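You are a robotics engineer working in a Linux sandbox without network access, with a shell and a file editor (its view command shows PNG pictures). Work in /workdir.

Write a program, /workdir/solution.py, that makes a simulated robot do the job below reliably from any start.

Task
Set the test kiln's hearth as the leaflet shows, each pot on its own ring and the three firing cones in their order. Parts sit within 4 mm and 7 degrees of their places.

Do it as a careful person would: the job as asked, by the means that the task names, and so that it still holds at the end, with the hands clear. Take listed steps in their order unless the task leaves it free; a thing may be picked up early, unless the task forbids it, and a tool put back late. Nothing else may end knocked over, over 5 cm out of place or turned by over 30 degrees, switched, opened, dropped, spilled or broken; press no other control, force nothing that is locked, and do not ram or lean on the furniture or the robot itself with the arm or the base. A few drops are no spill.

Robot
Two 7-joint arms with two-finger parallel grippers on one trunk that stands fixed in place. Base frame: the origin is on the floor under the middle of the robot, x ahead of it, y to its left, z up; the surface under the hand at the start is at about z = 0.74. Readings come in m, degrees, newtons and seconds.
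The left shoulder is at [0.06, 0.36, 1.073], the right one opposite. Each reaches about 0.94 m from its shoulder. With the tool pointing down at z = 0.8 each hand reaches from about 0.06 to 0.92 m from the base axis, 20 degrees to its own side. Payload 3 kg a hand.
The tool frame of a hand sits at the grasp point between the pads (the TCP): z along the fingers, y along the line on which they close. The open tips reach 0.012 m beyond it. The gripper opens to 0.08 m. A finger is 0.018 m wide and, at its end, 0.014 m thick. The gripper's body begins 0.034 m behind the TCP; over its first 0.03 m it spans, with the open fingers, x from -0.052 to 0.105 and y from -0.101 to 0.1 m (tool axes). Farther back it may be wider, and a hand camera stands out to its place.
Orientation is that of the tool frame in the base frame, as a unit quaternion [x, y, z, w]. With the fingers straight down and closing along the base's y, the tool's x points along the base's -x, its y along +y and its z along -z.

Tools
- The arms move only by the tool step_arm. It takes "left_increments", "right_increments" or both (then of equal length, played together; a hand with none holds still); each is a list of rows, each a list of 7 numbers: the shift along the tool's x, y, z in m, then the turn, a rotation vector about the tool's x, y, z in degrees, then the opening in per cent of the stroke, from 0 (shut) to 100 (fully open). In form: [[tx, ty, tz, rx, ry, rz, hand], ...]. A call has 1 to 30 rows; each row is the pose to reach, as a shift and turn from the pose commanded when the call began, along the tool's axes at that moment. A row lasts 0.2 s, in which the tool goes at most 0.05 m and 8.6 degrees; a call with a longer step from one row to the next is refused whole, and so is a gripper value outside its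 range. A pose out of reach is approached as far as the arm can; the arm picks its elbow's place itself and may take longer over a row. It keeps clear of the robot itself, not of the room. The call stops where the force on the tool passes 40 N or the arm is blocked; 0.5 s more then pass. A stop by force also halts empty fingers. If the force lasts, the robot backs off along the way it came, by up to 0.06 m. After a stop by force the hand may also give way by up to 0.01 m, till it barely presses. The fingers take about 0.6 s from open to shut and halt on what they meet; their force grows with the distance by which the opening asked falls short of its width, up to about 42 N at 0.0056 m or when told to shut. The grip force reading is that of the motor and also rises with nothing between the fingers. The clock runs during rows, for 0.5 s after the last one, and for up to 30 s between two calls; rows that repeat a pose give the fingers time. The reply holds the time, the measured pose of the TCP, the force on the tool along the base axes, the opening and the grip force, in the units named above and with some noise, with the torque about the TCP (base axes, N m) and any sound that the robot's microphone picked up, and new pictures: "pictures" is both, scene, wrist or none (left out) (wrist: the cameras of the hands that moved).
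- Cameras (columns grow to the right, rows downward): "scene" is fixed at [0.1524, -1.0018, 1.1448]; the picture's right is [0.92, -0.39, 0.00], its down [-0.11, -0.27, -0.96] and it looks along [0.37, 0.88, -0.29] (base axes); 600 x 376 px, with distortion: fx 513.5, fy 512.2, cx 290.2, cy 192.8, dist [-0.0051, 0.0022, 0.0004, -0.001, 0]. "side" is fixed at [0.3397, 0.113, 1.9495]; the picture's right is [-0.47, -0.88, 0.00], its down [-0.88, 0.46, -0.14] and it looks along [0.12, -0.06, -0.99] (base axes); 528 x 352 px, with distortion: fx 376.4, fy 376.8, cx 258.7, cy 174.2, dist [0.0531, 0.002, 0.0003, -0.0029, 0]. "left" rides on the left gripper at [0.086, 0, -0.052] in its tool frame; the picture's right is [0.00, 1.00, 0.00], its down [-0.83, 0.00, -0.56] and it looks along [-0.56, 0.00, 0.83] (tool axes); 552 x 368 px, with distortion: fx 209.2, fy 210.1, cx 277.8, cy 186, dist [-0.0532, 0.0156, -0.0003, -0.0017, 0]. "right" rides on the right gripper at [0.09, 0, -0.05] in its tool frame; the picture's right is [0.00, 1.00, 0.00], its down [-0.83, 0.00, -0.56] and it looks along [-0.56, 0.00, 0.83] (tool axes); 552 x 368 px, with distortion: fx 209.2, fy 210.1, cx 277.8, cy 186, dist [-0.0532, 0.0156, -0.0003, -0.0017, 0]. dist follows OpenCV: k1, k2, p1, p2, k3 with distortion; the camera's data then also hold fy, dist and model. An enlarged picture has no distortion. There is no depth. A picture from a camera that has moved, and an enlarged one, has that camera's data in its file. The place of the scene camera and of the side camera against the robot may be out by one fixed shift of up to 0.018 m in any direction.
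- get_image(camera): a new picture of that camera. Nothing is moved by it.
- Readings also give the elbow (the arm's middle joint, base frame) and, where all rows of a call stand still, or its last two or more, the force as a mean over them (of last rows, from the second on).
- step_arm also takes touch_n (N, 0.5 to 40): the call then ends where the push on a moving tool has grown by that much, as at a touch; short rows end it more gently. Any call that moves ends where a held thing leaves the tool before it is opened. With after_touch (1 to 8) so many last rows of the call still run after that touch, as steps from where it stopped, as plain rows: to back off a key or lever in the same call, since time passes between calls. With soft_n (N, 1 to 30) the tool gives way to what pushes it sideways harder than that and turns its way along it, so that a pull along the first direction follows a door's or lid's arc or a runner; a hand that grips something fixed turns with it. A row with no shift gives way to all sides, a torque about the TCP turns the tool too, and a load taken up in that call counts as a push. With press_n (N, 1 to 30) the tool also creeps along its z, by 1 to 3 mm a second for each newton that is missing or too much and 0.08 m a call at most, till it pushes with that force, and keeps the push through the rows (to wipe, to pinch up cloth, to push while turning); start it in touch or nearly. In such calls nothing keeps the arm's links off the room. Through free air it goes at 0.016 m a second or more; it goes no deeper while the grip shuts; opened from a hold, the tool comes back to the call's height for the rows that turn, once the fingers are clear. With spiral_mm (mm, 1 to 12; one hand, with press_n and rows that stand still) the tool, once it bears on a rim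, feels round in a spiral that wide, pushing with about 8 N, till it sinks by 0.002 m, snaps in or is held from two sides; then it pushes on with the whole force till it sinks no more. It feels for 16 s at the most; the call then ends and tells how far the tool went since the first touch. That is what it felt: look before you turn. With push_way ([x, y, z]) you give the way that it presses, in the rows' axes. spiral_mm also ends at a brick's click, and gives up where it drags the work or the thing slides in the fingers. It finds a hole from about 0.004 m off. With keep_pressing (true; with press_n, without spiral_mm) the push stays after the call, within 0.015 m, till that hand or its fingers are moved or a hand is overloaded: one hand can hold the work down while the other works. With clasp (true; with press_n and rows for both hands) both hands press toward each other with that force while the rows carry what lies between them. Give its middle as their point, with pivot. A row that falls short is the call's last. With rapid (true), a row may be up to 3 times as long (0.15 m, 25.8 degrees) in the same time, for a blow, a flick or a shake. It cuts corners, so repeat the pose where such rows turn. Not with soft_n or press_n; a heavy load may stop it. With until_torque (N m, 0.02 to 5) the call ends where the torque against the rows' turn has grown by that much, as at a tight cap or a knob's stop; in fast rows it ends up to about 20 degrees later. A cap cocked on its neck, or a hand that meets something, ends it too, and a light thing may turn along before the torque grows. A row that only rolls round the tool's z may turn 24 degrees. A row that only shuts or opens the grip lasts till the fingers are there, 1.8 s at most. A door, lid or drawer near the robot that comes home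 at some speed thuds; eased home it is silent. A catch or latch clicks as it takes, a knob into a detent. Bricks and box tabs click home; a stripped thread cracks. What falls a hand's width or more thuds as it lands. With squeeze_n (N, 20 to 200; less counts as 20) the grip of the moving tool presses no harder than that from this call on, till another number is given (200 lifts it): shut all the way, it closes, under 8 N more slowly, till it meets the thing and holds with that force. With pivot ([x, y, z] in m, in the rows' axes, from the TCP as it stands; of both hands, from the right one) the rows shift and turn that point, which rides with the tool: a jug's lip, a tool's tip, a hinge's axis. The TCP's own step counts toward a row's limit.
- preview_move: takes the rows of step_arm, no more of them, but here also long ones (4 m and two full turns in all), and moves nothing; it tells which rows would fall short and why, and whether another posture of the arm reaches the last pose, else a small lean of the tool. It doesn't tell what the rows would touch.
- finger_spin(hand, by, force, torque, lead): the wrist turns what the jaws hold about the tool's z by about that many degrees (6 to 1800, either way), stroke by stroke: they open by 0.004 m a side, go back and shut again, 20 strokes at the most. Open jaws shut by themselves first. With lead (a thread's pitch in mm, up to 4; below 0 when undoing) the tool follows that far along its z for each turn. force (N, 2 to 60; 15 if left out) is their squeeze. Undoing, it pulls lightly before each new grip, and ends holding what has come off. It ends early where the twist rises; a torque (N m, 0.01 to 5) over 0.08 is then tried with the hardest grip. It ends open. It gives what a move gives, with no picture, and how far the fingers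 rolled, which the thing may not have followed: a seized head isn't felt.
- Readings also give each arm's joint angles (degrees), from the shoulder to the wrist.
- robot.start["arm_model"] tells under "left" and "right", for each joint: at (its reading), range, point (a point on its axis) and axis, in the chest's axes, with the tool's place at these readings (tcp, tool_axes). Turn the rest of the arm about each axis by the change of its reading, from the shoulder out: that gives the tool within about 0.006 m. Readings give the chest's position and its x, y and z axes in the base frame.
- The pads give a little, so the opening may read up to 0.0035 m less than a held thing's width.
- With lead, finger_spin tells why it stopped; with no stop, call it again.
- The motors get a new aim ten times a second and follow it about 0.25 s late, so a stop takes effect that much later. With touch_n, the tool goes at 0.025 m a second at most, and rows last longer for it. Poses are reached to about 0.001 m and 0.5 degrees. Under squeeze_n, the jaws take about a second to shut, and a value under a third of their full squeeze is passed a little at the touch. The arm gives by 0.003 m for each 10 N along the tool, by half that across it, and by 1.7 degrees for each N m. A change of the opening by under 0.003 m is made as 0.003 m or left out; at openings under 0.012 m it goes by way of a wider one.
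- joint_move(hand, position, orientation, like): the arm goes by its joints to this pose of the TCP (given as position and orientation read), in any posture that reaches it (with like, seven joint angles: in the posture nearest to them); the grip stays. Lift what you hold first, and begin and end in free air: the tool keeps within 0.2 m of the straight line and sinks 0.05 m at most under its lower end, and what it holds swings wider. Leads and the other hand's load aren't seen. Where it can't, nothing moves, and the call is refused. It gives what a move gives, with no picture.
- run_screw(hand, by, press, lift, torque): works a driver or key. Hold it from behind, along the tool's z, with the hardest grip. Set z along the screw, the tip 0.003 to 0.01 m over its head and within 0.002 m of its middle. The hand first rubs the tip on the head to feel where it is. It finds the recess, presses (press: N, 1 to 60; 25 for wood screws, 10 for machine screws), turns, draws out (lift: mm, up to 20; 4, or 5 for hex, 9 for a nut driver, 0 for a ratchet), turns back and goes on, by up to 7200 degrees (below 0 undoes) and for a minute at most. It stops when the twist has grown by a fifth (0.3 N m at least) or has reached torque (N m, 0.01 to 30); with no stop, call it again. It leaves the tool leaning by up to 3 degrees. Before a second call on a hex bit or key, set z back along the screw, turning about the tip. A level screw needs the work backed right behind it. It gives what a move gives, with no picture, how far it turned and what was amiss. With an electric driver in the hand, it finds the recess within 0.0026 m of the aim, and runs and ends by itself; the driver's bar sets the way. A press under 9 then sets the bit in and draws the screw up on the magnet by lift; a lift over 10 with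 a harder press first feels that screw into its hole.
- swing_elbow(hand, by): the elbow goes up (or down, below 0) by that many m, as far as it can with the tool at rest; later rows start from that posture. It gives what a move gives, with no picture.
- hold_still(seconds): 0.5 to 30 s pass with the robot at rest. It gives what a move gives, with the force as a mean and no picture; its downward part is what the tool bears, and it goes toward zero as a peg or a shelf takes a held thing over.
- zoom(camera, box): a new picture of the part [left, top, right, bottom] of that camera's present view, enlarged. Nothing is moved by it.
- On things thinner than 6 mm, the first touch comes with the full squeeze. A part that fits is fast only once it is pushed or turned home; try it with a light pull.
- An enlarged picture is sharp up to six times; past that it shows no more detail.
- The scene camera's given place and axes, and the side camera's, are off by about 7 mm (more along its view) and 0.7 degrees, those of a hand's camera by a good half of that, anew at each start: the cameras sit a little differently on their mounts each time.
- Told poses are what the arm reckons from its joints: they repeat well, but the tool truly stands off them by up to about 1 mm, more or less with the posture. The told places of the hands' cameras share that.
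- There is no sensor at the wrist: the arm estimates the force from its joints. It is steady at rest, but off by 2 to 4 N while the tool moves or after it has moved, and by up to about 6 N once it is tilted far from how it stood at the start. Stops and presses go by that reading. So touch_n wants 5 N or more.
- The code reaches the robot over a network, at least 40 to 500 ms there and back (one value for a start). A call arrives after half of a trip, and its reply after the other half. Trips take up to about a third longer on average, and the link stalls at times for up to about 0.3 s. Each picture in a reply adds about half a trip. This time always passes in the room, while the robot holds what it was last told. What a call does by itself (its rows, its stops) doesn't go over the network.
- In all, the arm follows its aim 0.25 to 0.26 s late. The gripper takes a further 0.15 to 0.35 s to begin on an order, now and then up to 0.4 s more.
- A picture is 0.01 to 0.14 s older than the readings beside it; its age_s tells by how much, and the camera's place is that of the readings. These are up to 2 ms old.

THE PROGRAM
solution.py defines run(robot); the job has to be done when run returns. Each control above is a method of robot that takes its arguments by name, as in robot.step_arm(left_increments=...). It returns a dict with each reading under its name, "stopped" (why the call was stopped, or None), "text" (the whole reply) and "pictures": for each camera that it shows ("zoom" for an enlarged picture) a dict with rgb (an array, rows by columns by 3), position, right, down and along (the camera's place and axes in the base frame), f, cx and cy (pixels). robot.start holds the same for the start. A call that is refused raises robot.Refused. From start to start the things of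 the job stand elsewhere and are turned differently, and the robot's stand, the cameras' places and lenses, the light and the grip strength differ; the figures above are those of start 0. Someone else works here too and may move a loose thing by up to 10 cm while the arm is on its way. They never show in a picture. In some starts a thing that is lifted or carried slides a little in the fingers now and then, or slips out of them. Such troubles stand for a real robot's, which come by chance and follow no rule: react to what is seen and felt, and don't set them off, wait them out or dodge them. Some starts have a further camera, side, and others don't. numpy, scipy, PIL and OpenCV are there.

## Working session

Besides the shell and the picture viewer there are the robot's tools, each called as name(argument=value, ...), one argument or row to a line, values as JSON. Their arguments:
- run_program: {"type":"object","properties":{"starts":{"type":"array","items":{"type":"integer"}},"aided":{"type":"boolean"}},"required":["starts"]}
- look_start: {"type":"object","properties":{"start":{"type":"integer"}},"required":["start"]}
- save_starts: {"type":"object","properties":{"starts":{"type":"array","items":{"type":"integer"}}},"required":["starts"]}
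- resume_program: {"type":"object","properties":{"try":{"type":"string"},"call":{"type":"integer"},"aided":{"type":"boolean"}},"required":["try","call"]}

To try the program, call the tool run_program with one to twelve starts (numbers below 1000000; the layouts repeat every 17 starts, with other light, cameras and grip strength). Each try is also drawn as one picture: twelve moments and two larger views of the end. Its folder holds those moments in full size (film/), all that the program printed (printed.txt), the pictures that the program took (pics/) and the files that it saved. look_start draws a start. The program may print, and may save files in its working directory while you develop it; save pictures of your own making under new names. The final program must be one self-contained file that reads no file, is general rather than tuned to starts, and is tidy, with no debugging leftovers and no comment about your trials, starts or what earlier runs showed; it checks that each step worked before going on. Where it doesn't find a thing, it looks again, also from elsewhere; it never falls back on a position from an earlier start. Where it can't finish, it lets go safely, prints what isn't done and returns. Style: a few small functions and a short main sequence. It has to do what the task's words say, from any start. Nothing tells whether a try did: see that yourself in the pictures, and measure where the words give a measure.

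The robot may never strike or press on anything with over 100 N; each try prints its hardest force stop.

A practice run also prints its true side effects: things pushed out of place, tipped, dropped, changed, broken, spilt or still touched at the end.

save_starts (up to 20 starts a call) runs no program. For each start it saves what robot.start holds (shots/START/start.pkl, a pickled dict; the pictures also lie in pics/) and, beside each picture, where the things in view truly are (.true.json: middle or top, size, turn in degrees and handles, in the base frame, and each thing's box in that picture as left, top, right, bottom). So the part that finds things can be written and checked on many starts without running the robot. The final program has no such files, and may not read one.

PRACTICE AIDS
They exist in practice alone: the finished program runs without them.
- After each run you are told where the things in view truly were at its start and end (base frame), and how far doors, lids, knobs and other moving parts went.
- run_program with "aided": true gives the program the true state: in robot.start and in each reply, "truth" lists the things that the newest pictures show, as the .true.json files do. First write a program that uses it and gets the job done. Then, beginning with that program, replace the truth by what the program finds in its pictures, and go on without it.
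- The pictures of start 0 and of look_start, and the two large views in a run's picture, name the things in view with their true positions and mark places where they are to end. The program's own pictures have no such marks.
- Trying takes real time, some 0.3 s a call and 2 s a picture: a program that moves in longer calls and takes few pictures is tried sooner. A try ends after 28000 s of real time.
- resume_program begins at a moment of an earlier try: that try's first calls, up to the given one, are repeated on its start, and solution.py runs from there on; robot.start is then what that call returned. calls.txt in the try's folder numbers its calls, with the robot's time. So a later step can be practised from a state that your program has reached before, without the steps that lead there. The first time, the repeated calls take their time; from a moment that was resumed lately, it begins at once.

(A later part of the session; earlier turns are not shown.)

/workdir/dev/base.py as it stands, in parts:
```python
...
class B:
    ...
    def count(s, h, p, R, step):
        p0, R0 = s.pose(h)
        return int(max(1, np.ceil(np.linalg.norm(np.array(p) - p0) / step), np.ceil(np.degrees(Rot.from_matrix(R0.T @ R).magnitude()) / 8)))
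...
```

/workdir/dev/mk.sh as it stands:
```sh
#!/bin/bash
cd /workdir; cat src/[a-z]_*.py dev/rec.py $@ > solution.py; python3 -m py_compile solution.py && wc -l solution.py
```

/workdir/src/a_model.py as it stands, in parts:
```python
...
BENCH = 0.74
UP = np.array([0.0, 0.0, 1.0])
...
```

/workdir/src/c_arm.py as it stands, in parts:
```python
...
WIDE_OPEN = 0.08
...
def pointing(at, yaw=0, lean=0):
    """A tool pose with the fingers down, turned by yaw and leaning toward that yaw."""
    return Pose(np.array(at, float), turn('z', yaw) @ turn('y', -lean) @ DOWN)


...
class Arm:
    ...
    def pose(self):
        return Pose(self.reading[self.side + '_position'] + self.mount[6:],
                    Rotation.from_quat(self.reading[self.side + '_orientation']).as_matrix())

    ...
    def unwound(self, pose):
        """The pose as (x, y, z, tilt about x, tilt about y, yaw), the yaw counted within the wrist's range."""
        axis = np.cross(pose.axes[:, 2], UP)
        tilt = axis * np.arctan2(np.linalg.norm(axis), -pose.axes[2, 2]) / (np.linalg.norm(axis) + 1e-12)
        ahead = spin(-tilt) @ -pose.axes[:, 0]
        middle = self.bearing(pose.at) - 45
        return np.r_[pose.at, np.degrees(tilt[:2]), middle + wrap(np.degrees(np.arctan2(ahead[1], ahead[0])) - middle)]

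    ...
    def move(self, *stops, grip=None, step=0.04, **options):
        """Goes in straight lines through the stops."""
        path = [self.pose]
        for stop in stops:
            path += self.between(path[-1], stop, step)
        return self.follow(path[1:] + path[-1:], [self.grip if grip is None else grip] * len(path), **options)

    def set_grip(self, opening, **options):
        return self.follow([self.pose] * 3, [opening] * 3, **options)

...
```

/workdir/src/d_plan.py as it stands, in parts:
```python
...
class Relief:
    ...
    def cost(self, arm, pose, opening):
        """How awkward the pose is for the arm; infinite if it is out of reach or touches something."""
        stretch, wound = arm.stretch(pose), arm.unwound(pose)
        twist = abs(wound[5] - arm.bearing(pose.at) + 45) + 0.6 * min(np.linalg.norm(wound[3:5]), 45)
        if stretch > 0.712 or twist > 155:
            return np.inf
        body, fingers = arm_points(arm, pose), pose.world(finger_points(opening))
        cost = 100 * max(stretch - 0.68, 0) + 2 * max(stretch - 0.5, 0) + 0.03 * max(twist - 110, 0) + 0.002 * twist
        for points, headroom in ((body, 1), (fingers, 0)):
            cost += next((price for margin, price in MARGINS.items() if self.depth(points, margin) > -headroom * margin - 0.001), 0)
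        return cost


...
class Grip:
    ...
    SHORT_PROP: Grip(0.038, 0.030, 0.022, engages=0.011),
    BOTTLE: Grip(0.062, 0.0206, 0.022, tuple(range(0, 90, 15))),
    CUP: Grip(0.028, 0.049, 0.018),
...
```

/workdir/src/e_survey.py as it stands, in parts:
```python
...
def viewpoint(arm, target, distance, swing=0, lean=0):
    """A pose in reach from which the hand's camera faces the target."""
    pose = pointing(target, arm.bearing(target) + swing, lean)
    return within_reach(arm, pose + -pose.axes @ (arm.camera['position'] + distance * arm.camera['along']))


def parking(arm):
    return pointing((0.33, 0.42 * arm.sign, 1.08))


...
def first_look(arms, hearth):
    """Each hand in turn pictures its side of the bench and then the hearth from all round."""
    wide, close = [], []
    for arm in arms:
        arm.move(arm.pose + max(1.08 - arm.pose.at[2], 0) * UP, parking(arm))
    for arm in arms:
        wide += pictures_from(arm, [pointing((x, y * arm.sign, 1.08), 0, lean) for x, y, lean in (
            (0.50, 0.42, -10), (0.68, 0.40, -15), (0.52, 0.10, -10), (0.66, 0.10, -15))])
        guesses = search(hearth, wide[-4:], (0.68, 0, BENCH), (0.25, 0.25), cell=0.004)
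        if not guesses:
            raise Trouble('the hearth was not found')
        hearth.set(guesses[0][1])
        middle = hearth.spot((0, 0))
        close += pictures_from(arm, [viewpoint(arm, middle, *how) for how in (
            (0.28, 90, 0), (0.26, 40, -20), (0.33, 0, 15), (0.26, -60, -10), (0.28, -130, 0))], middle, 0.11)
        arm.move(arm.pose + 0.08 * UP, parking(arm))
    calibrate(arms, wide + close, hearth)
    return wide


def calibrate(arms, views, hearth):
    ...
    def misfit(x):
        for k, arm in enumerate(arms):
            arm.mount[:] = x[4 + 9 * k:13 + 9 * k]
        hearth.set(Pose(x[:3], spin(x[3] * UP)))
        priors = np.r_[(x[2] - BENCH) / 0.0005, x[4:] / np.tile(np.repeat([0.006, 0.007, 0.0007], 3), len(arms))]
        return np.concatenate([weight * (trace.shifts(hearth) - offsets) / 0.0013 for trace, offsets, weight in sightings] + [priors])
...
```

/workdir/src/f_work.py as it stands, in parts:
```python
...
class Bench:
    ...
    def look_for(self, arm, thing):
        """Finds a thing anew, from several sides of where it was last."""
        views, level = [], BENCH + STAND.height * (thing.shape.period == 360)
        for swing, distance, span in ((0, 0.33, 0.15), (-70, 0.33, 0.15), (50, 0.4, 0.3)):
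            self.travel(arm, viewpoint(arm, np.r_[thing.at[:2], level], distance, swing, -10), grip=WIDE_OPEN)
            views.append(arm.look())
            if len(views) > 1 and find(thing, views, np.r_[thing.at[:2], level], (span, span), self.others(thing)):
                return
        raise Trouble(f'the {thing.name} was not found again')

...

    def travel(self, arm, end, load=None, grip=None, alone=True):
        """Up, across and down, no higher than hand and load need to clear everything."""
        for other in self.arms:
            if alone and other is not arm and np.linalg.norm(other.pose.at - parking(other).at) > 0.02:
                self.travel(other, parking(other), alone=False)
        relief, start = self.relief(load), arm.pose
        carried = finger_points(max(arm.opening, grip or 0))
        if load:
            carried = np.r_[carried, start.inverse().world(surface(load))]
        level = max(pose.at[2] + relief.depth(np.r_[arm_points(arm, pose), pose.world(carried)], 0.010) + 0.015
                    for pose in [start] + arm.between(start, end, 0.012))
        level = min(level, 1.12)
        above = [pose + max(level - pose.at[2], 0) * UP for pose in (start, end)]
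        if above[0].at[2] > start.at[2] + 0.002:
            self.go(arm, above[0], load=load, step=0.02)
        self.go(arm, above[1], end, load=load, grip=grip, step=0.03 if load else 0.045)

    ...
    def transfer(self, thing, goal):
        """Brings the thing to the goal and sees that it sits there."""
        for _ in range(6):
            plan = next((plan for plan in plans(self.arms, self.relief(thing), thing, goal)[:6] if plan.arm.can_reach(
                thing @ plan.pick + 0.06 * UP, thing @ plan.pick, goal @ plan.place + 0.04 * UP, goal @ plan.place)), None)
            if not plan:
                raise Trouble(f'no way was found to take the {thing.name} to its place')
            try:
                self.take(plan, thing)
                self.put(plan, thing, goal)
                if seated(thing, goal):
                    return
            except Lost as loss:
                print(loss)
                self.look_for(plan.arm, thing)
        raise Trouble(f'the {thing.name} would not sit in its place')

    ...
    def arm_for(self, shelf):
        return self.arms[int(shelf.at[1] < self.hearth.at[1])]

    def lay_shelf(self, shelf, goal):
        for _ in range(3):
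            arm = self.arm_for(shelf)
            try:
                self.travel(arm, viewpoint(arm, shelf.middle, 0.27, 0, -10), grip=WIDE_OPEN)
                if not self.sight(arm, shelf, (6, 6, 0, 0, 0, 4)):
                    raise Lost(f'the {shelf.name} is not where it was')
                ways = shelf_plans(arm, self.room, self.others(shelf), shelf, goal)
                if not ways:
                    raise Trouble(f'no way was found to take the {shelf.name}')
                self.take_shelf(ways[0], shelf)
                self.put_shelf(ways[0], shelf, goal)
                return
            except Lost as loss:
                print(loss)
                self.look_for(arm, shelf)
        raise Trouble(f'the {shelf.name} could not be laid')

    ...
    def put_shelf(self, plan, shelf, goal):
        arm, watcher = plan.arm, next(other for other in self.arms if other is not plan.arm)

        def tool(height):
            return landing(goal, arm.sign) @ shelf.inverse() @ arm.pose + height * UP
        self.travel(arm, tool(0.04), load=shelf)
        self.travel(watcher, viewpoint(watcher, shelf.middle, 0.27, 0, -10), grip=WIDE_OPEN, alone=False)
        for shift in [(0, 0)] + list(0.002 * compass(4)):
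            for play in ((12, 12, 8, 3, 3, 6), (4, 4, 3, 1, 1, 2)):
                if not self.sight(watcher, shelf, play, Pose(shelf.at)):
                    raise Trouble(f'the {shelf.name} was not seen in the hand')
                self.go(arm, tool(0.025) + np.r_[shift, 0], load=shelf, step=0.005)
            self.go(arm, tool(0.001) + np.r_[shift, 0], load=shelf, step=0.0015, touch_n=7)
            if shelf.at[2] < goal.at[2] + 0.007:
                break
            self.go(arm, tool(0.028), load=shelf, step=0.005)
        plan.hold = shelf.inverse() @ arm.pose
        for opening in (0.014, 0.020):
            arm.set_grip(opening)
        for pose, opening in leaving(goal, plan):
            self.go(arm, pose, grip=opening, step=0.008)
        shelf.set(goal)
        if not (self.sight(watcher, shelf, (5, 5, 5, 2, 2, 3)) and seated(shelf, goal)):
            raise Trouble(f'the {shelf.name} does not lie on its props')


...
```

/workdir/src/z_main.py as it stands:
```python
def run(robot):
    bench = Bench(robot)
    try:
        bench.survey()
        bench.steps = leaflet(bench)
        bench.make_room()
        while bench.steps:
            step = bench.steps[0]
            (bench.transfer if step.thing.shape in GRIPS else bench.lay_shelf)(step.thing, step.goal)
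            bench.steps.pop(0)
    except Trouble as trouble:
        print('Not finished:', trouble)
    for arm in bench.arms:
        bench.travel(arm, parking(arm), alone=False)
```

run_program(
  starts=[0],
  aided=true,
)

```text
start 0: the program ran to its end; ended at 212 s after 79 calls; force stops 0; side effects: none; picture: runs/015_start0/film.png
truly, at the start (base frame, m): tall kiln prop middle [0.464, 0.43, 0.793], turned 45.0 degrees; tall kiln prop middle [0.464, 0.054, 0.793], turned -160.0 degrees; tall kiln prop middle [0.713, 0.093, 0.793], turned -66.0 degrees; green bud bottle middle [0.749, -0.073, 0.778], turned 137.0 degrees; black bud bottle middle [0.384, -0.342, 0.778], turned 93.0 degrees; blue bud bottle middle [0.475, -0.197, 0.778], turned 37.0 degrees; three-ring kiln shelf middle [0.577, 0.236, 0.779], turned -87.0 degrees; short kiln prop middle [0.799, 0.042, 0.779], turned -106.0 degrees; short kiln prop middle [0.441, 0.294, 0.779], turned 46.0 degrees; short kiln prop middle [0.41, 0.216, 0.779], turned -105.0 degrees; white sake cup middle [0.565, -0.507, 0.763], turned 172.0 degrees; red sake cup middle [0.457, -0.3, 0.763], turned 154.0 degrees; yellow sake cup middle [0.383, -0.22, 0.763], turned 3.0 degrees; top kiln shelf middle [0.62, -0.265, 0.779], turned -90.0 degrees; brown salt jar middle [0.484, -0.407, 0.759], turned 88.0 degrees; salt jar lid middle [0.651, -0.493, 0.753], turned 178.0 degrees
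truly, at the end (base frame, m): tall kiln prop middle [0.464, 0.43, 0.793], turned 45.0 degrees; tall kiln prop middle [0.464, 0.054, 0.793], turned -160.0 degrees; tall kiln prop middle [0.713, 0.093, 0.793], turned -66.0 degrees; green bud bottle middle [0.749, -0.073, 0.778], turned 137.0 degrees; black bud bottle middle [0.384, -0.342, 0.778], turned 93.0 degrees; blue bud bottle middle [0.475, -0.197, 0.778], turned 37.0 degrees; three-ring kiln shelf middle [0.577, 0.236, 0.779], turned -87.0 degrees; short kiln prop middle [0.799, 0.042, 0.779], turned -106.0 degrees; short kiln prop middle [0.441, 0.294, 0.779], turned 46.0 degrees; short kiln prop middle [0.41, 0.216, 0.779], turned -105.0 degrees; white sake cup middle [0.565, -0.507, 0.763], turned 172.0 degrees; red sake cup middle [0.457, -0.3, 0.763], turned 154.0 degrees; yellow sake cup middle [0.383, -0.22, 0.763], turned 3.0 degrees; top kiln shelf middle [0.62, -0.265, 0.779], turned -90.0 degrees; brown salt jar middle [0.484, -0.407, 0.759], turned 88.0 degrees; salt jar lid middle [0.651, -0.493, 0.753], turned 178.0 degrees
t: 105.4
left_position: [0.4504, 0.4198, 1.0799]
left_orientation: [-0.002, 1.0, 0.001, 0.0]
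left_force: [-0.2, -0.9, 1.2]
left_moment: [0.01, 0.1, -0.11]
left_opening: 0.0799
left_finger_force: 0.0
left_joint angles: [-3.6, -27.4, -4.7, 144.9, -2.5, 62.4, -6.4]
left_elbow: [-0.0129, 0.362, 1.3912]
right_position: [0.3305, -0.4203, 1.0818]
right_orientation: [0.002, 1.0, 0.0, -0.003]
right_force: [0.1, 1.1, -1.1]
right_moment: [-0.18, -0.19, -0.03]
right_opening: 0.0799
right_finger_force: 0.0
right_joint angles: [51.8, -80.7, -45.7, 156.0, -45.3, 97.9, 34.9]
right_elbow: [-0.0811, -0.634, 1.1
t: 177.4
left_position: [0.4492, 0.4188, 1.0825]
left_orientation: [-0.002, 1.0, 0.002, -0.002]
left_force: [1.2, 1.2, 0.0]
left_moment: [-0.06, 0.14, -0.01]
left_opening: 0.0799
left_finger_force: 0.0
left_joint angles: [29.5, -33.5, -34.2, 143.9, -20.1, 66.5, 8.6]
left_elbow: [-0.02, 0.4582, 1.374]
right_position: [0.4497, -0.4203, 1.0802]
right_orientation: [0.0, 1.0, 0.001, -0.002]
right_force: [0.0, 1.2, -0.5]
right_moment: [-0.07, 0.0, -0.13]
right_opening: 0.0799
right_finger_force: 0.0
right_joint angles: [-3.4, -27.3, -5.0, 144.8, -2.5, 62.7, -6.7]
right_elbow: [-0.0119, -0.363, 1.390
```

```bash
cd /workdir; cut -d']' -f1-3 runs/015_start0/joints.txt; cat runs/015_start0/trace.txt
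```

```text
1 left [0.3297, 0.4201, 1.0799] [-4, -53, -7, 161, -6, 72, -6] [-0.145, 0.3559, 1.327
2 right [0.33, -0.4198, 1.0797] [1, -54, -12, 161, -10, 72, -3] [-0.1479, -0.3789, 1.3241
3 left [0.5005, 0.4189, 1.0793] [0, -12, -6, 129, -3, 73, -5] [0.0729, 0.369, 1.3991
5 left [0.6793, 0.3997, 1.0804] [1, 23, -5, 84, 1, 88, -5] [0.2571, 0.365, 1.333
7 left [0.5205, 0.1005, 1.0809] [19, 2, 9, 114, 5, 74, 26] [0.1409, 0.3191, 1.387
9 left [0.6597, 0.0999, 1.0797] [17, 29, 7, 74, 2, 90, 23] [0.2729, 0.2862, 1.309
11 left [0.54, -0.0596, 0.9597] [38, 22, 4, 106, -2, 53, 98] [0.2111, 0.237, 1.3349
13 left [0.5801, -0.0007, 0.9528] [21, 31, 12, 91, 6, 74, 35] [0.2711, 0.2591, 1.3009
15 left [0.4537, 0.0864, 0.9678] [19, -8, 16, 150, 5, 23, -3] [0.0849, 0.327, 1.3971
17 left [0.5808, 0.0304, 0.9499] [18, 23, 18, 106, -18, 59, -50] [0.2369, 0.2739, 1.334
19 left [0.6486, 0.02, 0.9594] [6, 32, 29, 94, -18, 58, -124] [0.2849, 0.2969, 1.3009
21 left [0.3695, 0.3698, 1.0755] [-19, -46, 15, 157, 12, 69, -33] [-0.0973, 0.283, 1.3489
22 left [0.3299, 0.4195, 1.0806] [-28, -54, 13, 161, 11, 73, -23] [-0.1161, 0.2471, 1.323
23 right [0.5004, -0.4196, 1.0796] [6, -12, -12, 129, -4, 73, -4] [0.0719, -0.3769, 1.3989
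25 right [0.6803, -0.4004, 1.0804] [6, 23, -11, 84, 3, 88, -6] [0.2589, -0.3571, 1.3321
27 right [0.5186, -0.1001, 1.0806] [24, 1, 4, 114, 5, 74, 26] [0.139, -0.318, 1.3873
29 right [0.6604, -0.0998, 1.0804] [22, 29, -1, 74, 6, 90, 21] [0.2689, -0.2759, 1.3099
31 right [0.614, -0.0554, 0.9612] [14, 22, 17, 107, -8, 52, -91] [0.2402, -0.292, 1.3369
33 right [0.5773, 0.0042, 0.9544] [32, 31, 8, 90, -16, 77, -29] [0.2519, -0.2259, 1.2999
35 right [0.4545, -0.0868, 0.971] [29, -8, 6, 150, 2, 23, -2] [0.088, -0.334, 1.3968
37 right [0.5521, 0.0119, 0.9516] [31, 22, 5, 106, 8, 58, 56] [0.224, -0.2549, 1.3349
39 right [0.5817, 0.0666, 0.9621] [74, 35, -42, 95, 27, 60, 119] [0.176, -0.1509, 1.296
41 right [0.3305, -0.42, 1.0814] [52, -81, -46, 156, -46, 98, 35] [-0.0801, -0.6359, 1.1789
42 left [0.466, -0.0533, 0.9504] [-10, 25, 59, 118, -28, 51, 65] [0.244, 0.3219, 1.3399
43 left [0.6455, 0.0794, 0.9514] [-19, 37, 53, 101, -34, 60, 31] [0.299, 0.3739, 1.2947
44 left [0.3297, 0.4197, 1.0788] [-38, -57, 22, 161, 19, 75, -31] [-0.097, 0.1979, 1.309
45 left [0.4012, 0.3021, 0.9698] [-12, -29, 23, 162, 15, 46, -91] [-0.018, 0.311, 1.3861
46 left [0.6448, -0.0003, 0.9519] [5, 35, 32, 92, -21, 59, 84] [0.294, 0.2938, 1.291
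47 left [0.3332, 0.4222, 1.0792] [-17, -52, 4, 161, 3, 71, -16] [-0.1269, 0.296, 1.3331
48 left [0.7651, -0.0135, 0.9782] [22, 66, 20, 29, -18, 87, -80] [0.3462, 0.213, 1.129
49 left [0.6459, 0.0001, 0.9509] [35, 31, -4, 93, 2, 56, 70] [0.255, 0.232, 1.3011
50 left [0.3309, 0.4205, 1.0804] [12, -56, -21, 160, -18, 75, 5] [-0.1481, 0.436, 1.313
52 left [0.4623, -0.0534, 0.9509] [20, 15, 27, 120, -9, 47, 52] [0.191, 0.273, 1.36
53 left [0.6463, 0.0782, 0.9508] [7, 26, 21, 102, -11, 53, 17] [0.2641, 0.3049, 1.3221
54 left [0.4494, 0.4203, 1.0812] [-12, -28, 3, 145, 2, 63, -10] [-0.011, 0.34, 1.391
55 left [0.4011, 0.3005, 0.9704] [12, -27, -2, 162, -1, 45, -79] [-0.0091, 0.377, 1.3921
56 left [0.6454, -0.0011, 0.9508] [25, 31, 8, 92, -5, 57, 74] [0.267, 0.25, 1.3001
57 left [0.4505, 0.4219, 1.0796] [2, -28, -11, 145, -5, 63, -4] [-0.014, 0.3779, 1.391
58 left [0.7682, -0.0095, 0.9801] [26, 67, 7, 25, -7, 88, -81] [0.3471, 0.2099, 1.12
59 left [0.646, 0.001, 0.9507] [47, 32, -18, 93, 12, 57, 64] [0.2402, 0.2069, 1.2993
60 left [0.449, 0.419, 1.0829] [30, -34, -34, 144, -20, 67, 9] [-0.0199, 0.4591, 1.374
61 right [0.462, 0.0535, 0.9482] [162, -34, -111, 118, -39, 56, 71] [0.2743, -0.348, 1.319
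62 right [0.6442, -0.0804, 0.9502] [154, -43, -118, 101, -42, 63, 66] [0.3121, -0.3999, 1.277
63 right [0.3285, -0.4205, 1.0797] [46, -77, -44, 158, -43, 93, 31] [-0.1031, -0.612, 1.202
64 right [0.3983, -0.3004, 0.9696] [43, -33, -36, 162, -25, 49, 118] [0.0089, -0.473, 1.3749
65 right [0.6439, -0.0006, 0.9493] [52, 33, -24, 93, 16, 58, -18] [0.2332, -0.196, 1.2959
66 right [0.3297, -0.4201, 1.0806] [24, -61, -30, 160, -27, 79, 14] [-0.1449, -0.4981, 1.2871
67 right [0.7523, 0.0032, 0.9802] [54, 69, -68, 48, 60, 88, 119] [0.3, -0.155, 1.1561
68 right [0.6443, -0.0013, 0.9509] [76, 48, -59, 91, 44, 67, -32] [0.1908, -0.121, 1.2531
69 right [0.3266, -0.4186, 1.0806] [127, 64, -147, 160, 30, 81, -42] [-0.0579, -0.1299, 1.273
71 right [0.4635, 0.0539, 0.9484] [20, 15, 26, 120, -9, 47, 52] [0.1921, -0.272, 1.359
72 right [0.6451, -0.0791, 0.9504] [11, 26, 16, 103, -9, 53, 46] [0.2599, -0.2981, 1.3241
73 right [0.4489, -0.4194, 1.0786] [-8, -28, -1, 145, 0, 62, -8] [-0.0129, -0.352, 1.391
74 right [0.3989, -0.3012, 0.9692] [-16, -31, 28, 162, 19, 47, 86] [-0.0242, -0.2959, 1.3821
75 right [0.643, -0.0007, 0.9501] [1, 37, 38, 92, -25, 60, 6] [0.3012, -0.3061, 1.2861
76 right [0.4489, -0.421, 1.0785] [-31, -30, 20, 145, 11, 63, -19] [-0.0009, -0.2901, 1.386
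77 right [0.763, -0.0018, 0.9799] [51, 76, -79, 41, 72, 94, 119] [0.3181, -0.1699, 1.1359
78 right [0.6445, -0.0004, 0.9497] [83, 64, -77, 89, 63, 79, -39] [0.1738, -0.0791, 1.1957
79 right [0.4476, -0.4201, 1.0806] [100, 59, -123, 141, 46, 84, -48] [0.087, -0.1041, 1.2752
44    OFF left [-1.2, -0.9, -1.7] 0.5 at [0.33 0.42 1.08] stretch 0.285 [-38.1, -57.0, 21.8, 160.8, 19.3, 74.8, -31.0]
47    OFF left [2.3, 1.6, -1.3] 0.3 at [0.33 0.42 1.08] stretch 0.285 [-17.2, -51.8, 3.8, 160.7, 3.4, 71.3, -16.3]
48    OFF left [-35.8, 35.9, 7.7] 8.7 at [ 0.8  -0.05  0.97] stretch 0.765 [22.2, 66.2, 19.9, 28.6, -18.4, 86.8, -79.7]
52    OFF left [-2.6, 0.0, 0.4] 0.2 at [ 0.464 -0.054  0.95 ] stretch 0.498 [20.0, 14.9, 26.6, 119.8, -9.0, 47.2, 51.8]
58    OFF left [-32.7, 39.9, 9.6] 10.2 at [ 0.8  -0.05  0.97] stretch 0.765 [25.8, 67.2, 7.2, 25.2, -6.9, 87.6, -81.0]
60    OFF left [-1.9, -1.6, 2.4] 0.5 at [0.45 0.42 1.08] stretch 0.374 [29.7, -33.6, -34.4, 143.8, -20.1, 66.7, 8.6]
61    OFF right [-1.1, 0.1, -1.7] 0.4 at [0.464 0.054 0.95 ] stretch 0.498 [162.0, -33.7, -111.1, 117.9, -38.9, 55.6, 71.4]
67    OFF right [-46.8, -46.2, 10.3] 12.0 at [0.8  0.05 0.97] stretch 0.765 [54.5, 69.4, -68.2, 48.2, 60.3, 88.5, 118.6]
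69    OFF right [-2.5, 2.0, 0.7] 0.3 at [ 0.33 -0.42  1.08] stretch 0.285 [127.1, 64.1, -146.9, 159.7, 29.9, 81.4, -41.6]
77    OFF right [-36.1, -51.2, 10.0] 12.8 at [0.8  0.05 0.97] stretch 0.765 [51.0, 75.6, -78.9, 40.6, 72.2, 93.9, 118.6]
```

```bash
cd /workdir; python3 - <<'EOF'
def sub(p,*pairs):
    s=open(p).read()
    for a,b in pairs:
        assert a in s,(p,a)
        s=s.replace(a,b)
    open(p,'w').write(s)
sub('src/c_arm.py',("middle = self.bearing(pose.at) - 45\n","middle = self.bearing(pose.at) - 45 * self.sign\n"),
("    def set_grip(self",'''    def straighten(self):
        """Brings the elbow back into the upright plane through the hand, which stays where it is."""
        joints, bearing = self.reading[self.side + '_joint angles'], self.bearing(self.pose.at)
        if max(abs(joints[2]), abs(joints[4])) > 12:
            like = [-self.sign * bearing, -27, 0, 145, 0, 62, self.sign * (self.unwound(self.pose)[5] - bearing)]
            self.reading = self.robot.joint_move(hand=self.side, position=self.reading[self.side + '_position'],
                                                 orientation=self.reading[self.side + '_orientation'], like=like)

    def set_grip(self'''))
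sub('src/d_plan.py',("arm.bearing(pose.at) + 45)","arm.bearing(pose.at) + 45 * arm.sign)"),("twist > 155","twist > 150"))
sub('src/e_survey.py',("pointing((0.33, 0.42 * arm.sign, 1.08))","pointing((0.45, 0.42 * arm.sign, 1.08))"),
("arm.bearing(target) + swing, lean","arm.bearing(target) + swing * arm.sign, lean"),
("        arm.move(arm.pose + 0.08 * UP, parking(arm))\n","        arm.move(arm.pose + 0.08 * UP, parking(arm))\n        arm.straighten()\n"),
("(x[2] - BENCH) / 0.0005","(x[2] - BENCH) / 0.0001"))
sub('src/f_work.py',('''    def travel(self, arm, end, load=None, grip=None, alone=True):
        """Up, across and down, no higher than hand and load need to clear everything."""
        for other in self.arms:
            if alone and other is not arm and np.linalg.norm(other.pose.at - parking(other).at) > 0.02:
                self.travel(other, parking(other), alone=False)
''','''    def park(self):
        for arm in sorted(self.arms, key=lambda arm: -arm.pose.axes[2, 2]):
            if np.linalg.norm(arm.pose.at - parking(arm).at) > 0.01:
                self.travel(arm, parking(arm))
                arm.straighten()

    def travel(self, arm, end, load=None, grip=None):
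        """Up, across and down, no higher than hand and load need to clear everything."""
'''),
("        for _ in range(6):\n            plan =","        for _ in range(6):\n            self.park()\n            plan ="),
("            arm = self.arm_for(shelf)\n","            arm = self.arm_for(shelf)\n            self.park()\n"),
(", grip=WIDE_OPEN, alone=False)",", grip=WIDE_OPEN)"),
("thing @ plan.pick + 0.06 * UP, thing @ plan.pick, goal @ plan.place + 0.04 * UP, goal @ plan.place)","thing @ plan.pick + 0.1 * UP, thing @ plan.pick, goal @ plan.place + 0.04 * UP, goal @ plan.place)"))
sub('src/z_main.py',("    for arm in bench.arms:\n        bench.travel(arm, parking(arm), alone=False)","    bench.park()"))
sub('src/d_plan.py',("BOTTLE: Grip(0.062, 0.0206","BOTTLE: Grip(0.062, 0.018"))
EOF
cat > dev/sub.py <<'EOF'
def sub(p,*pairs):
    s=open(p).read()
    for a,b in pairs:
        assert s.count(a)==1,(p,s.count(a),a)
        s=s.replace(a,b)
    open(p,'w').write(s)
EOF
dev/mk.sh
```

```text
1239 solution.py
```

run_program(
  starts=[0],
  aided=true,
)

```text
start 0: the program ran to its end; ended at 762 s after 425 calls; force stops 0; side effects: none; picture: runs/016_start0/film.png
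truly, at the start (base frame, m): tall kiln prop middle [0.464, 0.43, 0.793], turned 45.0 degrees; tall kiln prop middle [0.464, 0.054, 0.793], turned -160.0 degrees; tall kiln prop middle [0.713, 0.093, 0.793], turned -66.0 degrees; green bud bottle middle [0.749, -0.073, 0.778], turned 137.0 degrees; black bud bottle middle [0.384, -0.342, 0.778], turned 93.0 degrees; blue bud bottle middle [0.475, -0.197, 0.778], turned 37.0 degrees; three-ring kiln shelf middle [0.577, 0.236, 0.779], turned -87.0 degrees; short kiln prop middle [0.799, 0.042, 0.779], turned -106.0 degrees; short kiln prop middle [0.441, 0.294, 0.779], turned 46.0 degrees; short kiln prop middle [0.41, 0.216, 0.779], turned -105.0 degrees; white sake cup middle [0.565, -0.507, 0.763], turned 172.0 degrees; red sake cup middle [0.457, -0.3, 0.763], turned 154.0 degrees; yellow sake cup middle [0.383, -0.22, 0.763], turned 3.0 degrees; top kiln shelf middle [0.62, -0.265, 0.779], turned -90.0 degrees; brown salt jar middle [0.484, -0.407, 0.759], turned 88.0 degrees; salt jar lid middle [0.651, -0.493, 0.753], turned 178.0 degrees
truly, at the end (base frame, m): tall kiln prop middle [0.525, 0.001, 0.833], turned -14.0 degrees; tall kiln prop middle [0.644, -0.079, 0.833], turned -175.0 degrees; tall kiln prop middle [0.645, 0.078, 0.834], turned -81.0 degrees; green bud bottle middle [0.54, 0.063, 0.818], turned 2.0 degrees; black bud bottle middle [0.63, -0.002, 0.818], turned 88.0 degrees; blue bud bottle middle [0.539, -0.062, 0.818], turned 88.0 degrees; three-ring kiln shelf middle [0.585, 0.001, 0.872], turned -90.0 degrees; short kiln prop middle [0.645, -0.078, 0.915], turned -14.0 degrees; short kiln prop middle [0.525, 0.002, 0.915], turned 16.0 degrees; short kiln prop middle [0.645, 0.078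, 0.915], turned -119.0 degrees; white sake cup middle [0.542, 0.064, 0.899], turned -173.0 degrees; red sake cup middle [0.632, 0.0, 0.899], turned -102.0 degrees; yellow sake cup middle [0.541, -0.064, 0.899], turned 63.0 degrees; top kiln shelf middle [0.586, 0.0, 0.94], turned -90.0 degrees; brown salt jar middle [0.563, 0.051, 0.963], turned 133.0 degrees; salt jar lid middle [0.563, 0.05, 0.988], turned -121.0 degrees
the fingers missed the red cup
```

```bash
cd /workdir; cat runs/016_start0/trace.txt | cut -c1-190
```

```text
43 transfer tall prop [0.464 0.054 0.74 ] -> [60.0, -78.0, 40.0]
44 take right cost 0.1 pick [ 0. -0. 90.] place 75.0
45    OFF right [-2.9, -0.2, -1.5] 0.2 at [0.464 0.054 0.879] stretch 0.491 [16.3, 23.8, 29.8, 121.3, -18.6, 39.3, -31.6]
46   fit tall prop  share 0.99 moved [0.8, 0.3, 0.0] tilt 0.0 dyaw 0.0 z 0.7400 ('err', [1.0, 0.4, 0.5], 0, '')
49   shut 0.03 42.3 [-1.5, 0.4, -2.0]
52   fit tall prop held share 0.98 moved [-0.0, 0.9, -0.9] tilt 0.3 dyaw 0.0 z 0.8047 ('err', [0.5, 0.7, -0.8], 0, '')
57   fit tall prop  share 0.91 moved [-0.6, -1.2, 0.0] tilt 0.0 dyaw 0.0 z 0.7800 ('err', [0.8, 0.3, 0.5], 0, '')
57 transfer tall prop [0.713 0.093 0.74 ] -> [60.0, 78.0, 40.0]
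59 take left cost 0.4 pick [  0.  -0. -60.] place -75.0
61   fit tall prop  share 0.93 moved [-0.3, 1.1, 0.0] tilt 0.0 dyaw 0.0 z 0.7400 ('err', [-0.2, 1.3, 0.5], 0, '')
64   shut 0.0298 41.5 [-0.9, 0.2, -0.2]
67   fit tall prop held share 0.99 moved [0.1, -1.1, -0.7] tilt 0.2 dyaw 0.0 z 0.8046 ('err', [0.2, 0.8, -0.9], 0, '')
72   fit tall prop  share 0.94 moved [-0.1, 0.5, 0.0] tilt 0.0 dyaw 0.0 z 0.7800 ('err', [0.3, 1.0, 0.5], 0, '')
72 transfer tall prop [0.464 0.431 0.74 ] -> [-60.0, -0.0, 40.0]
74 take left cost 0.0 pick [  0.  -0. -30.] place -90.0
76   fit tall prop  share 1.00 moved [0.3, 0.7, 0.0] tilt 0.0 dyaw 0.0 z 0.7400 ('err', [-0.1, 1.8, 0.5], 0, '')
79   shut 0.0298 42.2 [0.5, -0.1, -0.4]
82   fit tall prop held share 0.93 moved [-0.6, -0.4, -0.6] tilt 0.6 dyaw 0.0 z 0.8043 ('err', [0.5, 0.1, -0.2], 1, '')
87   fit tall prop  share 0.90 moved [-0.5, 0.8, 0.0] tilt 0.0 dyaw 0.0 z 0.7800 ('err', [-0.2, 0.2, 0.5], 0, '')
87 transfer black bottle [ 0.384 -0.341  0.74 ] -> [46.0, 0.0, 40.0]
89 take right cost 0.2 pick [ 0. -0. 62.] place 60.0
91   fit black bottle  share 0.72 moved [1.2, 0.4, 0.0] tilt 0.0 dyaw 3.7 z 0.7400 ('err', [1.0, 1.3, 0.0], 0, 3)
94   shut 0.0182 42.7 [-0.8, -0.5, -1.3]
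96    OFF right [1.7, -0.7, 2.2] 0.4 at [0.631 0.001 0.868] stretch 0.588 [17.9, 36.9, 16.3, 97.6, -13.6, 47.0, -20.0]
97   fit black bottle held share 0.86 moved [0.1, 2.1, 0.6] tilt 4.5 dyaw -0.1 z 0.7968 ('err', [0.4, 0.3, 0.7], 0, 3)
102   fit black bottle  share 0.71 moved [-0.1, -1.0, 0.0] tilt 0.0 dyaw -0.8 z 0.7800 ('err', [1.3, 1.5, 0.0], 0, 1)
102 transfer green bottle [ 0.749 -0.072  0.74 ] -> [-44.0, 64.0, 40.0]
104    OFF right [-3.3, 0.2, -2.1] 0.4 at [ 0.45 -0.42  1.08] stretch 0.374 [-6.0, -28.3, -2.8, 145.9, -1.3, 62.0, -7.6]
105    preview: right hand would fall short: row 3, 4, 5 (row 3: joint 7 at its end (1 is at the shoulder); short by 0.04 m and 49.0 degrees; another posture of the arm reaches the last pose
106 take right cost 1.7 pick [  0.  -0. 166.] place 30.0
109   fit green bottle  share 0.77 moved [-1.5, 0.2, 0.0] tilt 0.0 dyaw -1.8 z 0.7400 ('err', [-1.3, 0.9, 0.0], 0, -3)
112   shut 0.018 42.3 [-1.1, -0.5, 0.2]
115   fit green bottle held share 0.85 moved [-1.0, -0.6, 0.6] tilt 3.4 dyaw -0.3 z 0.7941 ('err', [-0.5, 0.3, 0.0], 0, -2)
120   fit green bottle  share 0.58 moved [-0.5, -0.1, 0.0] tilt 0.0 dyaw -0.1 z 0.7800 ('err', [0.9, 1.4, 0.0], 0, -2)
120 transfer blue bottle [ 0.476 -0.197  0.74 ] -> [-44.0, -64.0, 40.0]
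124 take left cost 0.4 pick [  0.  -0. -98.] place -45.0
126   fit blue bottle  share 0.64 moved [-0.9, 0.8, 0.0] tilt 0.0 dyaw 3.3 z 0.7400 ('err', [0.1, 0.4, 0.0], 0, 3)
129   shut 0.0182 42.0 [0.0, 0.2, 0.7]
132   fit blue bottle held share 0.88 moved [3.0, -1.0, 1.8] tilt 5.5 dyaw -1.2 z 0.7965 ('err', [-0.7, 1.3, 1.4], 1, 3)
134    OFF left [-0.0, 0.1, 2.3] 0.1 at [ 0.544 -0.067  0.853] stretch 0.577 [29.2, 35.7, 13.6, 100.1, -10.0, 50.9, 3.5]
136    OFF left [0.6, 0.1, -2.2] 0.0 at [ 0.543 -0.067  0.89 ] stretch 0.578 [28.7, 32.7, 14.2, 100.0, -9.1, 54.0, 3.0]
137   fit blue bottle  share 0.66 moved [-0.9, 0.9, 0.0] tilt 0.0 dyaw -1.7 z 0.7800 ('err', [1.5, -0.6, 0.0], 0, 0)
137 lay_shelf three-ring shelf [0.577 0.236 0.775] -> [0.0, 0.0, 128.0]
141   fit three-ring shelf  share 0.97 moved [-0.1, 0.4, 0.0] tilt 0.0 dyaw 0.0 z 0.7750 ('err', [0.2, 0.4, 0.0], 0, 0)
141 take_shelf left cost 2.0 hold [16.0, 90.0, 4.0] [ 0. -1. -0.]
150   shut 0.0079 42.0 [-0.3, -2.6, 3.0]
155   fit three-ring shelf held share 0.99 moved [-1.2, -0.5, 0.4] tilt 1.4 dyaw -0.3 z 0.9124 ('err', [-0.3, 0.3, -0.6], 1, 0)
157   fit three-ring shelf held share 0.98 moved [0.2, 0.6, 0.1] tilt 1.7 dyaw 0.0 z 0.8949 ('err', [-0.2, 0.6, -0.1], 2, 0)
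165   fit three-ring shelf held share 0.90 moved [-0.4, 0.4, 0.0] tilt 0.2 dyaw -0.3 z 0.8680 ('err', [-0.0, -0.1, 0.0], 0, 0)
165 transfer short prop [0.8   0.042 0.74 ] -> [60.0, -78.0, 136.0]
168 take left cost 3.2 pick [  -0.  -12. -180.] place -90.0
171   fit short prop  share 1.00 moved [-1.0, 0.7, 0.0] tilt 0.0 dyaw 0.0 z 0.7400 ('err', [-0.5, 0.8, 0.5], 0, '')
174   shut 0.0295 42.1 [-0.2, -0.2, -1.3]
177   fit short prop held share 0.88 moved [-0.0, 0.1, -1.4] tilt 0.4 dyaw 0.1 z 0.9006 ('err', [0.5, -0.3, -0.9], 0, '')
182   fit short prop  share 0.99 moved [0.1, 0.2, 0.0] tilt 0.0 dyaw 0.0 z 0.8760 ('err', [0.5, 0.8, -0.5], 0, '')
182 transfer short prop [0.41  0.216 0.74 ] -> [60.0, 78.0, 136.0]
184 take left cost 0.2 pick [  0.  -0. -60.] place -75.0
186   fit short prop  share 0.93 moved [-0.1, 0.5, 0.0] tilt 0.0 dyaw 0.0 z 0.7400 ('err', [0.4, 0.8, 0.5], 0, '')
189   shut 0.03 41.7 [0.9, 1.2, -0.3]
192   fit short prop held share 1.00 moved [1.1, -1.2, -1.1] tilt 1.2 dyaw 0.0 z 0.9009 ('err', [0.2, 0.4, -0.6], 0, '')
197   fit short prop  share 0.96 moved [0.1, 0.4, 0.0] tilt 0.0 dyaw 0.0 z 0.8760 ('err', [0.4, 1.0, -0.5], 0, '')
197 transfer short prop [0.441 0.294 0.74 ] -> [-60.0, -0.0, 136.0]
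200 take left cost 0.0 pick [  0.  -0. -60.] place -90.0
202   fit short prop  share 0.89 moved [0.1, 0.8, 0.0] tilt 0.0 dyaw 0.0 z 0.7400 ('err', [0.6, 1.2, 0.5], 0, '')
205   shut 0.0298 41.4 [-0.7, 0.1, 0.6]
208   fit short prop held share 0.99 moved [0.3, -1.2, -1.2] tilt 0.5 dyaw -0.0 z 0.8999 ('err', [0.3, -0.6, -0.6], 0, '')
213   fit short prop  share 0.82 moved [-0.4, 1.9, 0.0] tilt 0.0 dyaw 0.0 z 0.8760 ('err', [0.0, 0.4, -0.5], 0, '')
213 transfer red cup [ 0.457 -0.3    0.74 ] -> [46.0, 0.0, 136.0]
214    OFF left [-2.6, 0.5, -1.8] 0.4 at [0.45 0.42 1.08] stretch 0.374 [-5.2, -27.7, -3.5, 145.3, -1.6, 62.3, -7.4]
215 take right cost 1.0 pick [ 7. -4. 60.] place 135.0
217   fit red cup  share 0.67 moved [2.8, 1.6, 0.0] tilt 0.0 dyaw 0.0 z 0.7400 ('err', [-26.0, -93.6, 0.0], 0, '')
220   shut 0.0 32.8 [-0.8, -0.6, -0.4]
221   !! Lost the fingers missed the red cup
221 look_for red cup
228 take right cost 2.0 pick [ 4. -7. 30.] place 135.0
230   fit red cup  share 0.99 moved [-0.7, 0.5, 0.0] tilt 0.0 dyaw 0.0 z 0.7400 ('err', [0.5, 0.4, 0.0], 0, '')
233   shut 0.049 41.7 [-1.0, -0.7, -0.8]
236   fit red cup held share 0.91 moved [-1.7, 0.6, 0.8] tilt 0.9 dyaw 0.1 z 0.8900 ('err', [0.2, 0.9, 1.0], 0, '')
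241   fit red cup  share 0.96 moved [0.7, 0.0, 0.0] tilt 0.0 dyaw 0.0 z 0.8760 ('err', [0.1, 0.6, 0.0], 0, '')
241 transfer white cup [ 0.564 -0.507  0.74 ] -> [-44.0, 64.0, 136.0]
243    OFF right [-1.7, 1.7, 1.9] 0.4 at [ 0.45 -0.42  1.08] stretch 0.374 [-5.8, -28.0, -2.5, 145.0, -1.7, 63.1, -7.1]
244 take right cost 1.2 pick [ 0. -0. 30.] place 45.0
246   fit white cup  share 0.99 moved [0.4, 0.5, 0.0] tilt 0.0 dyaw 0.0 z 0.7400 ('err', [-0.1, 0.8, 0.0], 0, '')
249   shut 0.0478 41.4 [-0.5, -0.8, 0.3]
252   fit white cup held share 0.98 moved [-0.5, 0.3, 0.3] tilt 0.7 dyaw -0.0 z 0.8906 ('err', [0.1, 0.4, 0.6], 0, '')
257   fit white cup  share 0.93 moved [1.4, 0.1, 0.0] tilt 0.0 dyaw 0.0 z 0.8760 ('err', [0.8, 0.6, 0.0], 0, '')
257 transfer yellow cup [ 0.384 -0.22   0.74 ] -> [-44.0, -64.0, 136.0]
259    OFF right [2.0, -0.6, 0.1] 0.4 at [ 0.45 -0.42  1.08] stretch 0.374 [-1.1, -27.1, -7.2, 144.4, -3.6, 63.0, -6.0]
260 take right cost 1.1 pick [ 0. -0. 75.] place 135.0
262   fit yellow cup  share 0.99 moved [-0.1, 0.3, 0.0] tilt 0.0 dyaw 0.0 z 0.7400 ('err', [0.5, 0.1, 0.0], 0, '')
265   shut 0.0475 42.2 [-1.0, -1.2, -2.0]
268   fit yellow cup held share 0.99 moved [-0.9, 0.2, 0.7] tilt 0.7 dyaw -0.0 z 0.8909 ('err', [1.0, 0.8, -0.1], 0, '')
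273   fit yellow cup  share 0.99 moved [0.0, 0.2, 0.0] tilt 0.0 dyaw 0.0 z 0.8760 ('err', [0.4, 0.6, 0.0], 0, '')
273 lay_shelf top shelf [ 0.62  -0.265  0.775] -> [0.0, 0.0, 196.0]
276   fit top shelf  share 0.94 moved [-0.3, 0.3, 0.0] tilt 0.0 dyaw -0.1 z 0.7750 ('err', [-0.0, 0.4, 0.0], 0, 0)
276 take_shelf right cost 1.4 hold [1.9, -89.8, 4.0] [ 0.17  0.98 -0.  ]
285   shut 0.0079 42.5 [0.4, -0.7, 0.0]
290   fit top shelf held share 0.95 moved [0.3, -1.5, 0.5] tilt 1.7 dyaw 1.0 z 0.9784 ('err', [0.3, 1.2, 0.4], 2, 0)
292   fit top shelf held share 0.96 moved [0.1, 0.0, -0.9] tilt 1.6 dyaw -0.1 z 0.9631 ('err', [-0.0, 0.4, 0.1], 2, 0)
300   fit top shelf held share 0.95 moved [0.7, 0.1, 0.1] tilt 0.1 dyaw -0.2 z 0.9361 ('err', [0.1, 0.6, 0.1], 0, 0)
300 transfer cone holder [0.385 0.096 0.74 ] -> [0.0, -40.0, 204.0]
305 take left cost 0.3 pick [  0.  -0. -25.] place -90.0
307   fit cone holder  share 1.00 moved [-0.4, 0.6, 0.0] tilt 0.0 dyaw 0.1 z 0.7400 
310   shut 0.0314 42.0 [0.7, -0.3, 1.3]
313   fit cone holder held share 0.98 moved [0.2, 0.9, 0.0] tilt 0.4 dyaw -0.4 z 0.9588 
318   fit cone holder  share 1.00 moved [-0.0, -0.5, 0.0] tilt 0.0 dyaw -0.1 z 0.9440 
318 transfer jar [ 0.484 -0.406  0.74 ] -> [-22.0, 50.0, 204.0]
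320 take right cost 0.2 pick [ 0. -0. 45.] place 90.0
322   fit jar  share 0.77 moved [0.3, 0.2, 0.0] tilt 0.0 dyaw 0.0 z 0.7400 ('err', [0.6, 0.8, 0.0], 0, '')
325   shut 0.0468 41.7 [-0.2, -3.1, -1.5]
328   fit jar held share 0.71 moved [-0.7, 0.1, 1.1] tilt 0.1 dyaw -0.0 z 0.9578 ('err', [0.3, -0.5, 0.8], 1, '')
333   fit jar  share 0.76 moved [0.1, 1.0, 0.0] tilt 0.0 dyaw 0.0 z 0.9440 ('err', [0.4, 0.5, 0.0], 0, '')
333 transfer lid [ 0.651 -0.493  0.74 ] -> [-22.0, 50.0, 235.0]
335 take right cost 0.2 pick [ 0. -0. 30.] place 90.0
337   fit lid  share 0.66 moved [0.6, 0.0, 0.0] tilt 0.0 dyaw 0.0 z 0.7400 ('err', [0.3, -0.0, 0.0], 0, '')
340   shut 0.013 41.5 [0.6, -0.7, -2.2]
342    OFF right [-2.5, -0.6, -0.5] 0.3 at [0.563 0.05  1.021] stretch 0.584 [19.0, 20.9, 23.0, 99.6, -9.3, 61.4, -44.8]
343   fit lid held share 1.00 moved [-1.1, 0.8, -1.2] tilt 1.5 dyaw -0.0 z 0.9943 ('err', [-0.0, 1.1, -1.7], 0, '')
348   fit lid  share 0.85 moved [0.3, -1.1, 0.0] tilt 0.0 dyaw 0.0 z 0.9750 ('err', [0.6, -0.7, 0.0], 0, '')
348 transfer pink cone [ 0.444 -0.108  0.745] -> [0.0, -14.0, 209.0]
349    OFF right [-2.3, 1.0, -0.3] 0.3 at [ 0.45 -0.42  1.08] stretch 0.374 [-10.1, -28.0, 1.1, 145.5, 0.8, 62.5, -9.2]
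350 take right cost 2.5 pick [ 11. -12.  41.] place 30.0
352   fit pink cone  share 0.88 moved [2.5, 2.7, 0.0] tilt 0.0 dyaw 0.9 z 0.7450 
355   shut 0.0084 18.5 [-0.2, -0.7, -0.6]
358   fit pink cone held share 1.00 moved [-2.6, -3.0, -0.1] tilt 2.0 dyaw -2.1 z 0.9759 
363   fit pink cone  share 0.86 moved [-3.4, -2.3, 0.0] tilt 0.0 dyaw -1.0 z 0.9490 
365 take right cost 0.3 pick [-0. -0. 89.] place 90.0
367   fit pink cone  share 0.90 moved [3.5, 3.1, 0.0] tilt 0.0 dyaw 1.3 z 0.9490 
370   shut 0.0084 24.0 [-1.4, -2.5, -0.5]
373   fit pink cone held share 1.00 moved [-1.8, -0.5, -0.1] tilt 0.6 dyaw -1.4 z 0.9759 
378   fit pink cone  share 0.90 moved [-0.3, 0.2, 0.0] tilt 0.0 dyaw 0.4 z 0.9490 
378 transfer yellow cone [ 0.426 -0.016  0.745] -> [0.0, -40.0, 209.0]
380 take right cost 4.8 pick [ -5. -15. -19.] place 90.0
382   fit yellow cone  share 0.88 moved [3.2, -0.7, 0.0] tilt 0.0 dyaw -0.5 z 0.7450 
385   shut 0.0084 22.8 [-0.6, -1.5, -0.8]
388   fit yellow cone held share 1.00 moved [-2.2, -3.4, -0.2] tilt 2.7 dyaw -1.0 z 0.9750 
393   fit yellow cone  share 0.88 moved [-0.7, -0.3, 0.0] tilt 0.0 dyaw 5.2 z 0.9490 
396 take right cost 4.2 pick [ 0.  0. 95.] place 90.0
398   fit yellow cone  share 0.86 moved [0.3, 0.3, 0.0] tilt 0.0 dyaw 2.5 z 0.9490 
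401   shut 0.0084 24.8 [0.5, -0.7, -0.6]
404   fit yellow cone held share 1.00 moved [-2.2, -0.3, -0.3] tilt 0.8 dyaw -1.1 z 0.9757 
409   fit yellow cone  share 0.94 moved [-0.1, 0.3, 0.0] tilt 0.0 dyaw 0.1 z 0.9490 
409 transfer green cone [ 0.435 -0.062  0.745] -> [0.0, -66.0, 209.0]
411 take right cost 3.3 pick [  0.  -0. -19.] place 90.0
413   fit green cone  share 0.88 moved [-0.1, 0.1, 0.0] tilt 0.0 dyaw 1.9 z 0.7450 
416   shut 0.0084 25.3 [-0.6, -0.3, -0.9]
419   fit green cone held share 1.00 moved [-1.9, 0.9, -0.1] tilt 0.7 dyaw -1.1 z 0.9754 
424   fit green cone  share 0.84 moved [-0.1, 0.5, 0.0] tilt 0.0 dyaw 2.3 z 0.9490 
425 end elbow y 0.433 hearth [5.85388474e-01 4.97678908e-04 7.40011866e-01] cpu 46 real 487
```

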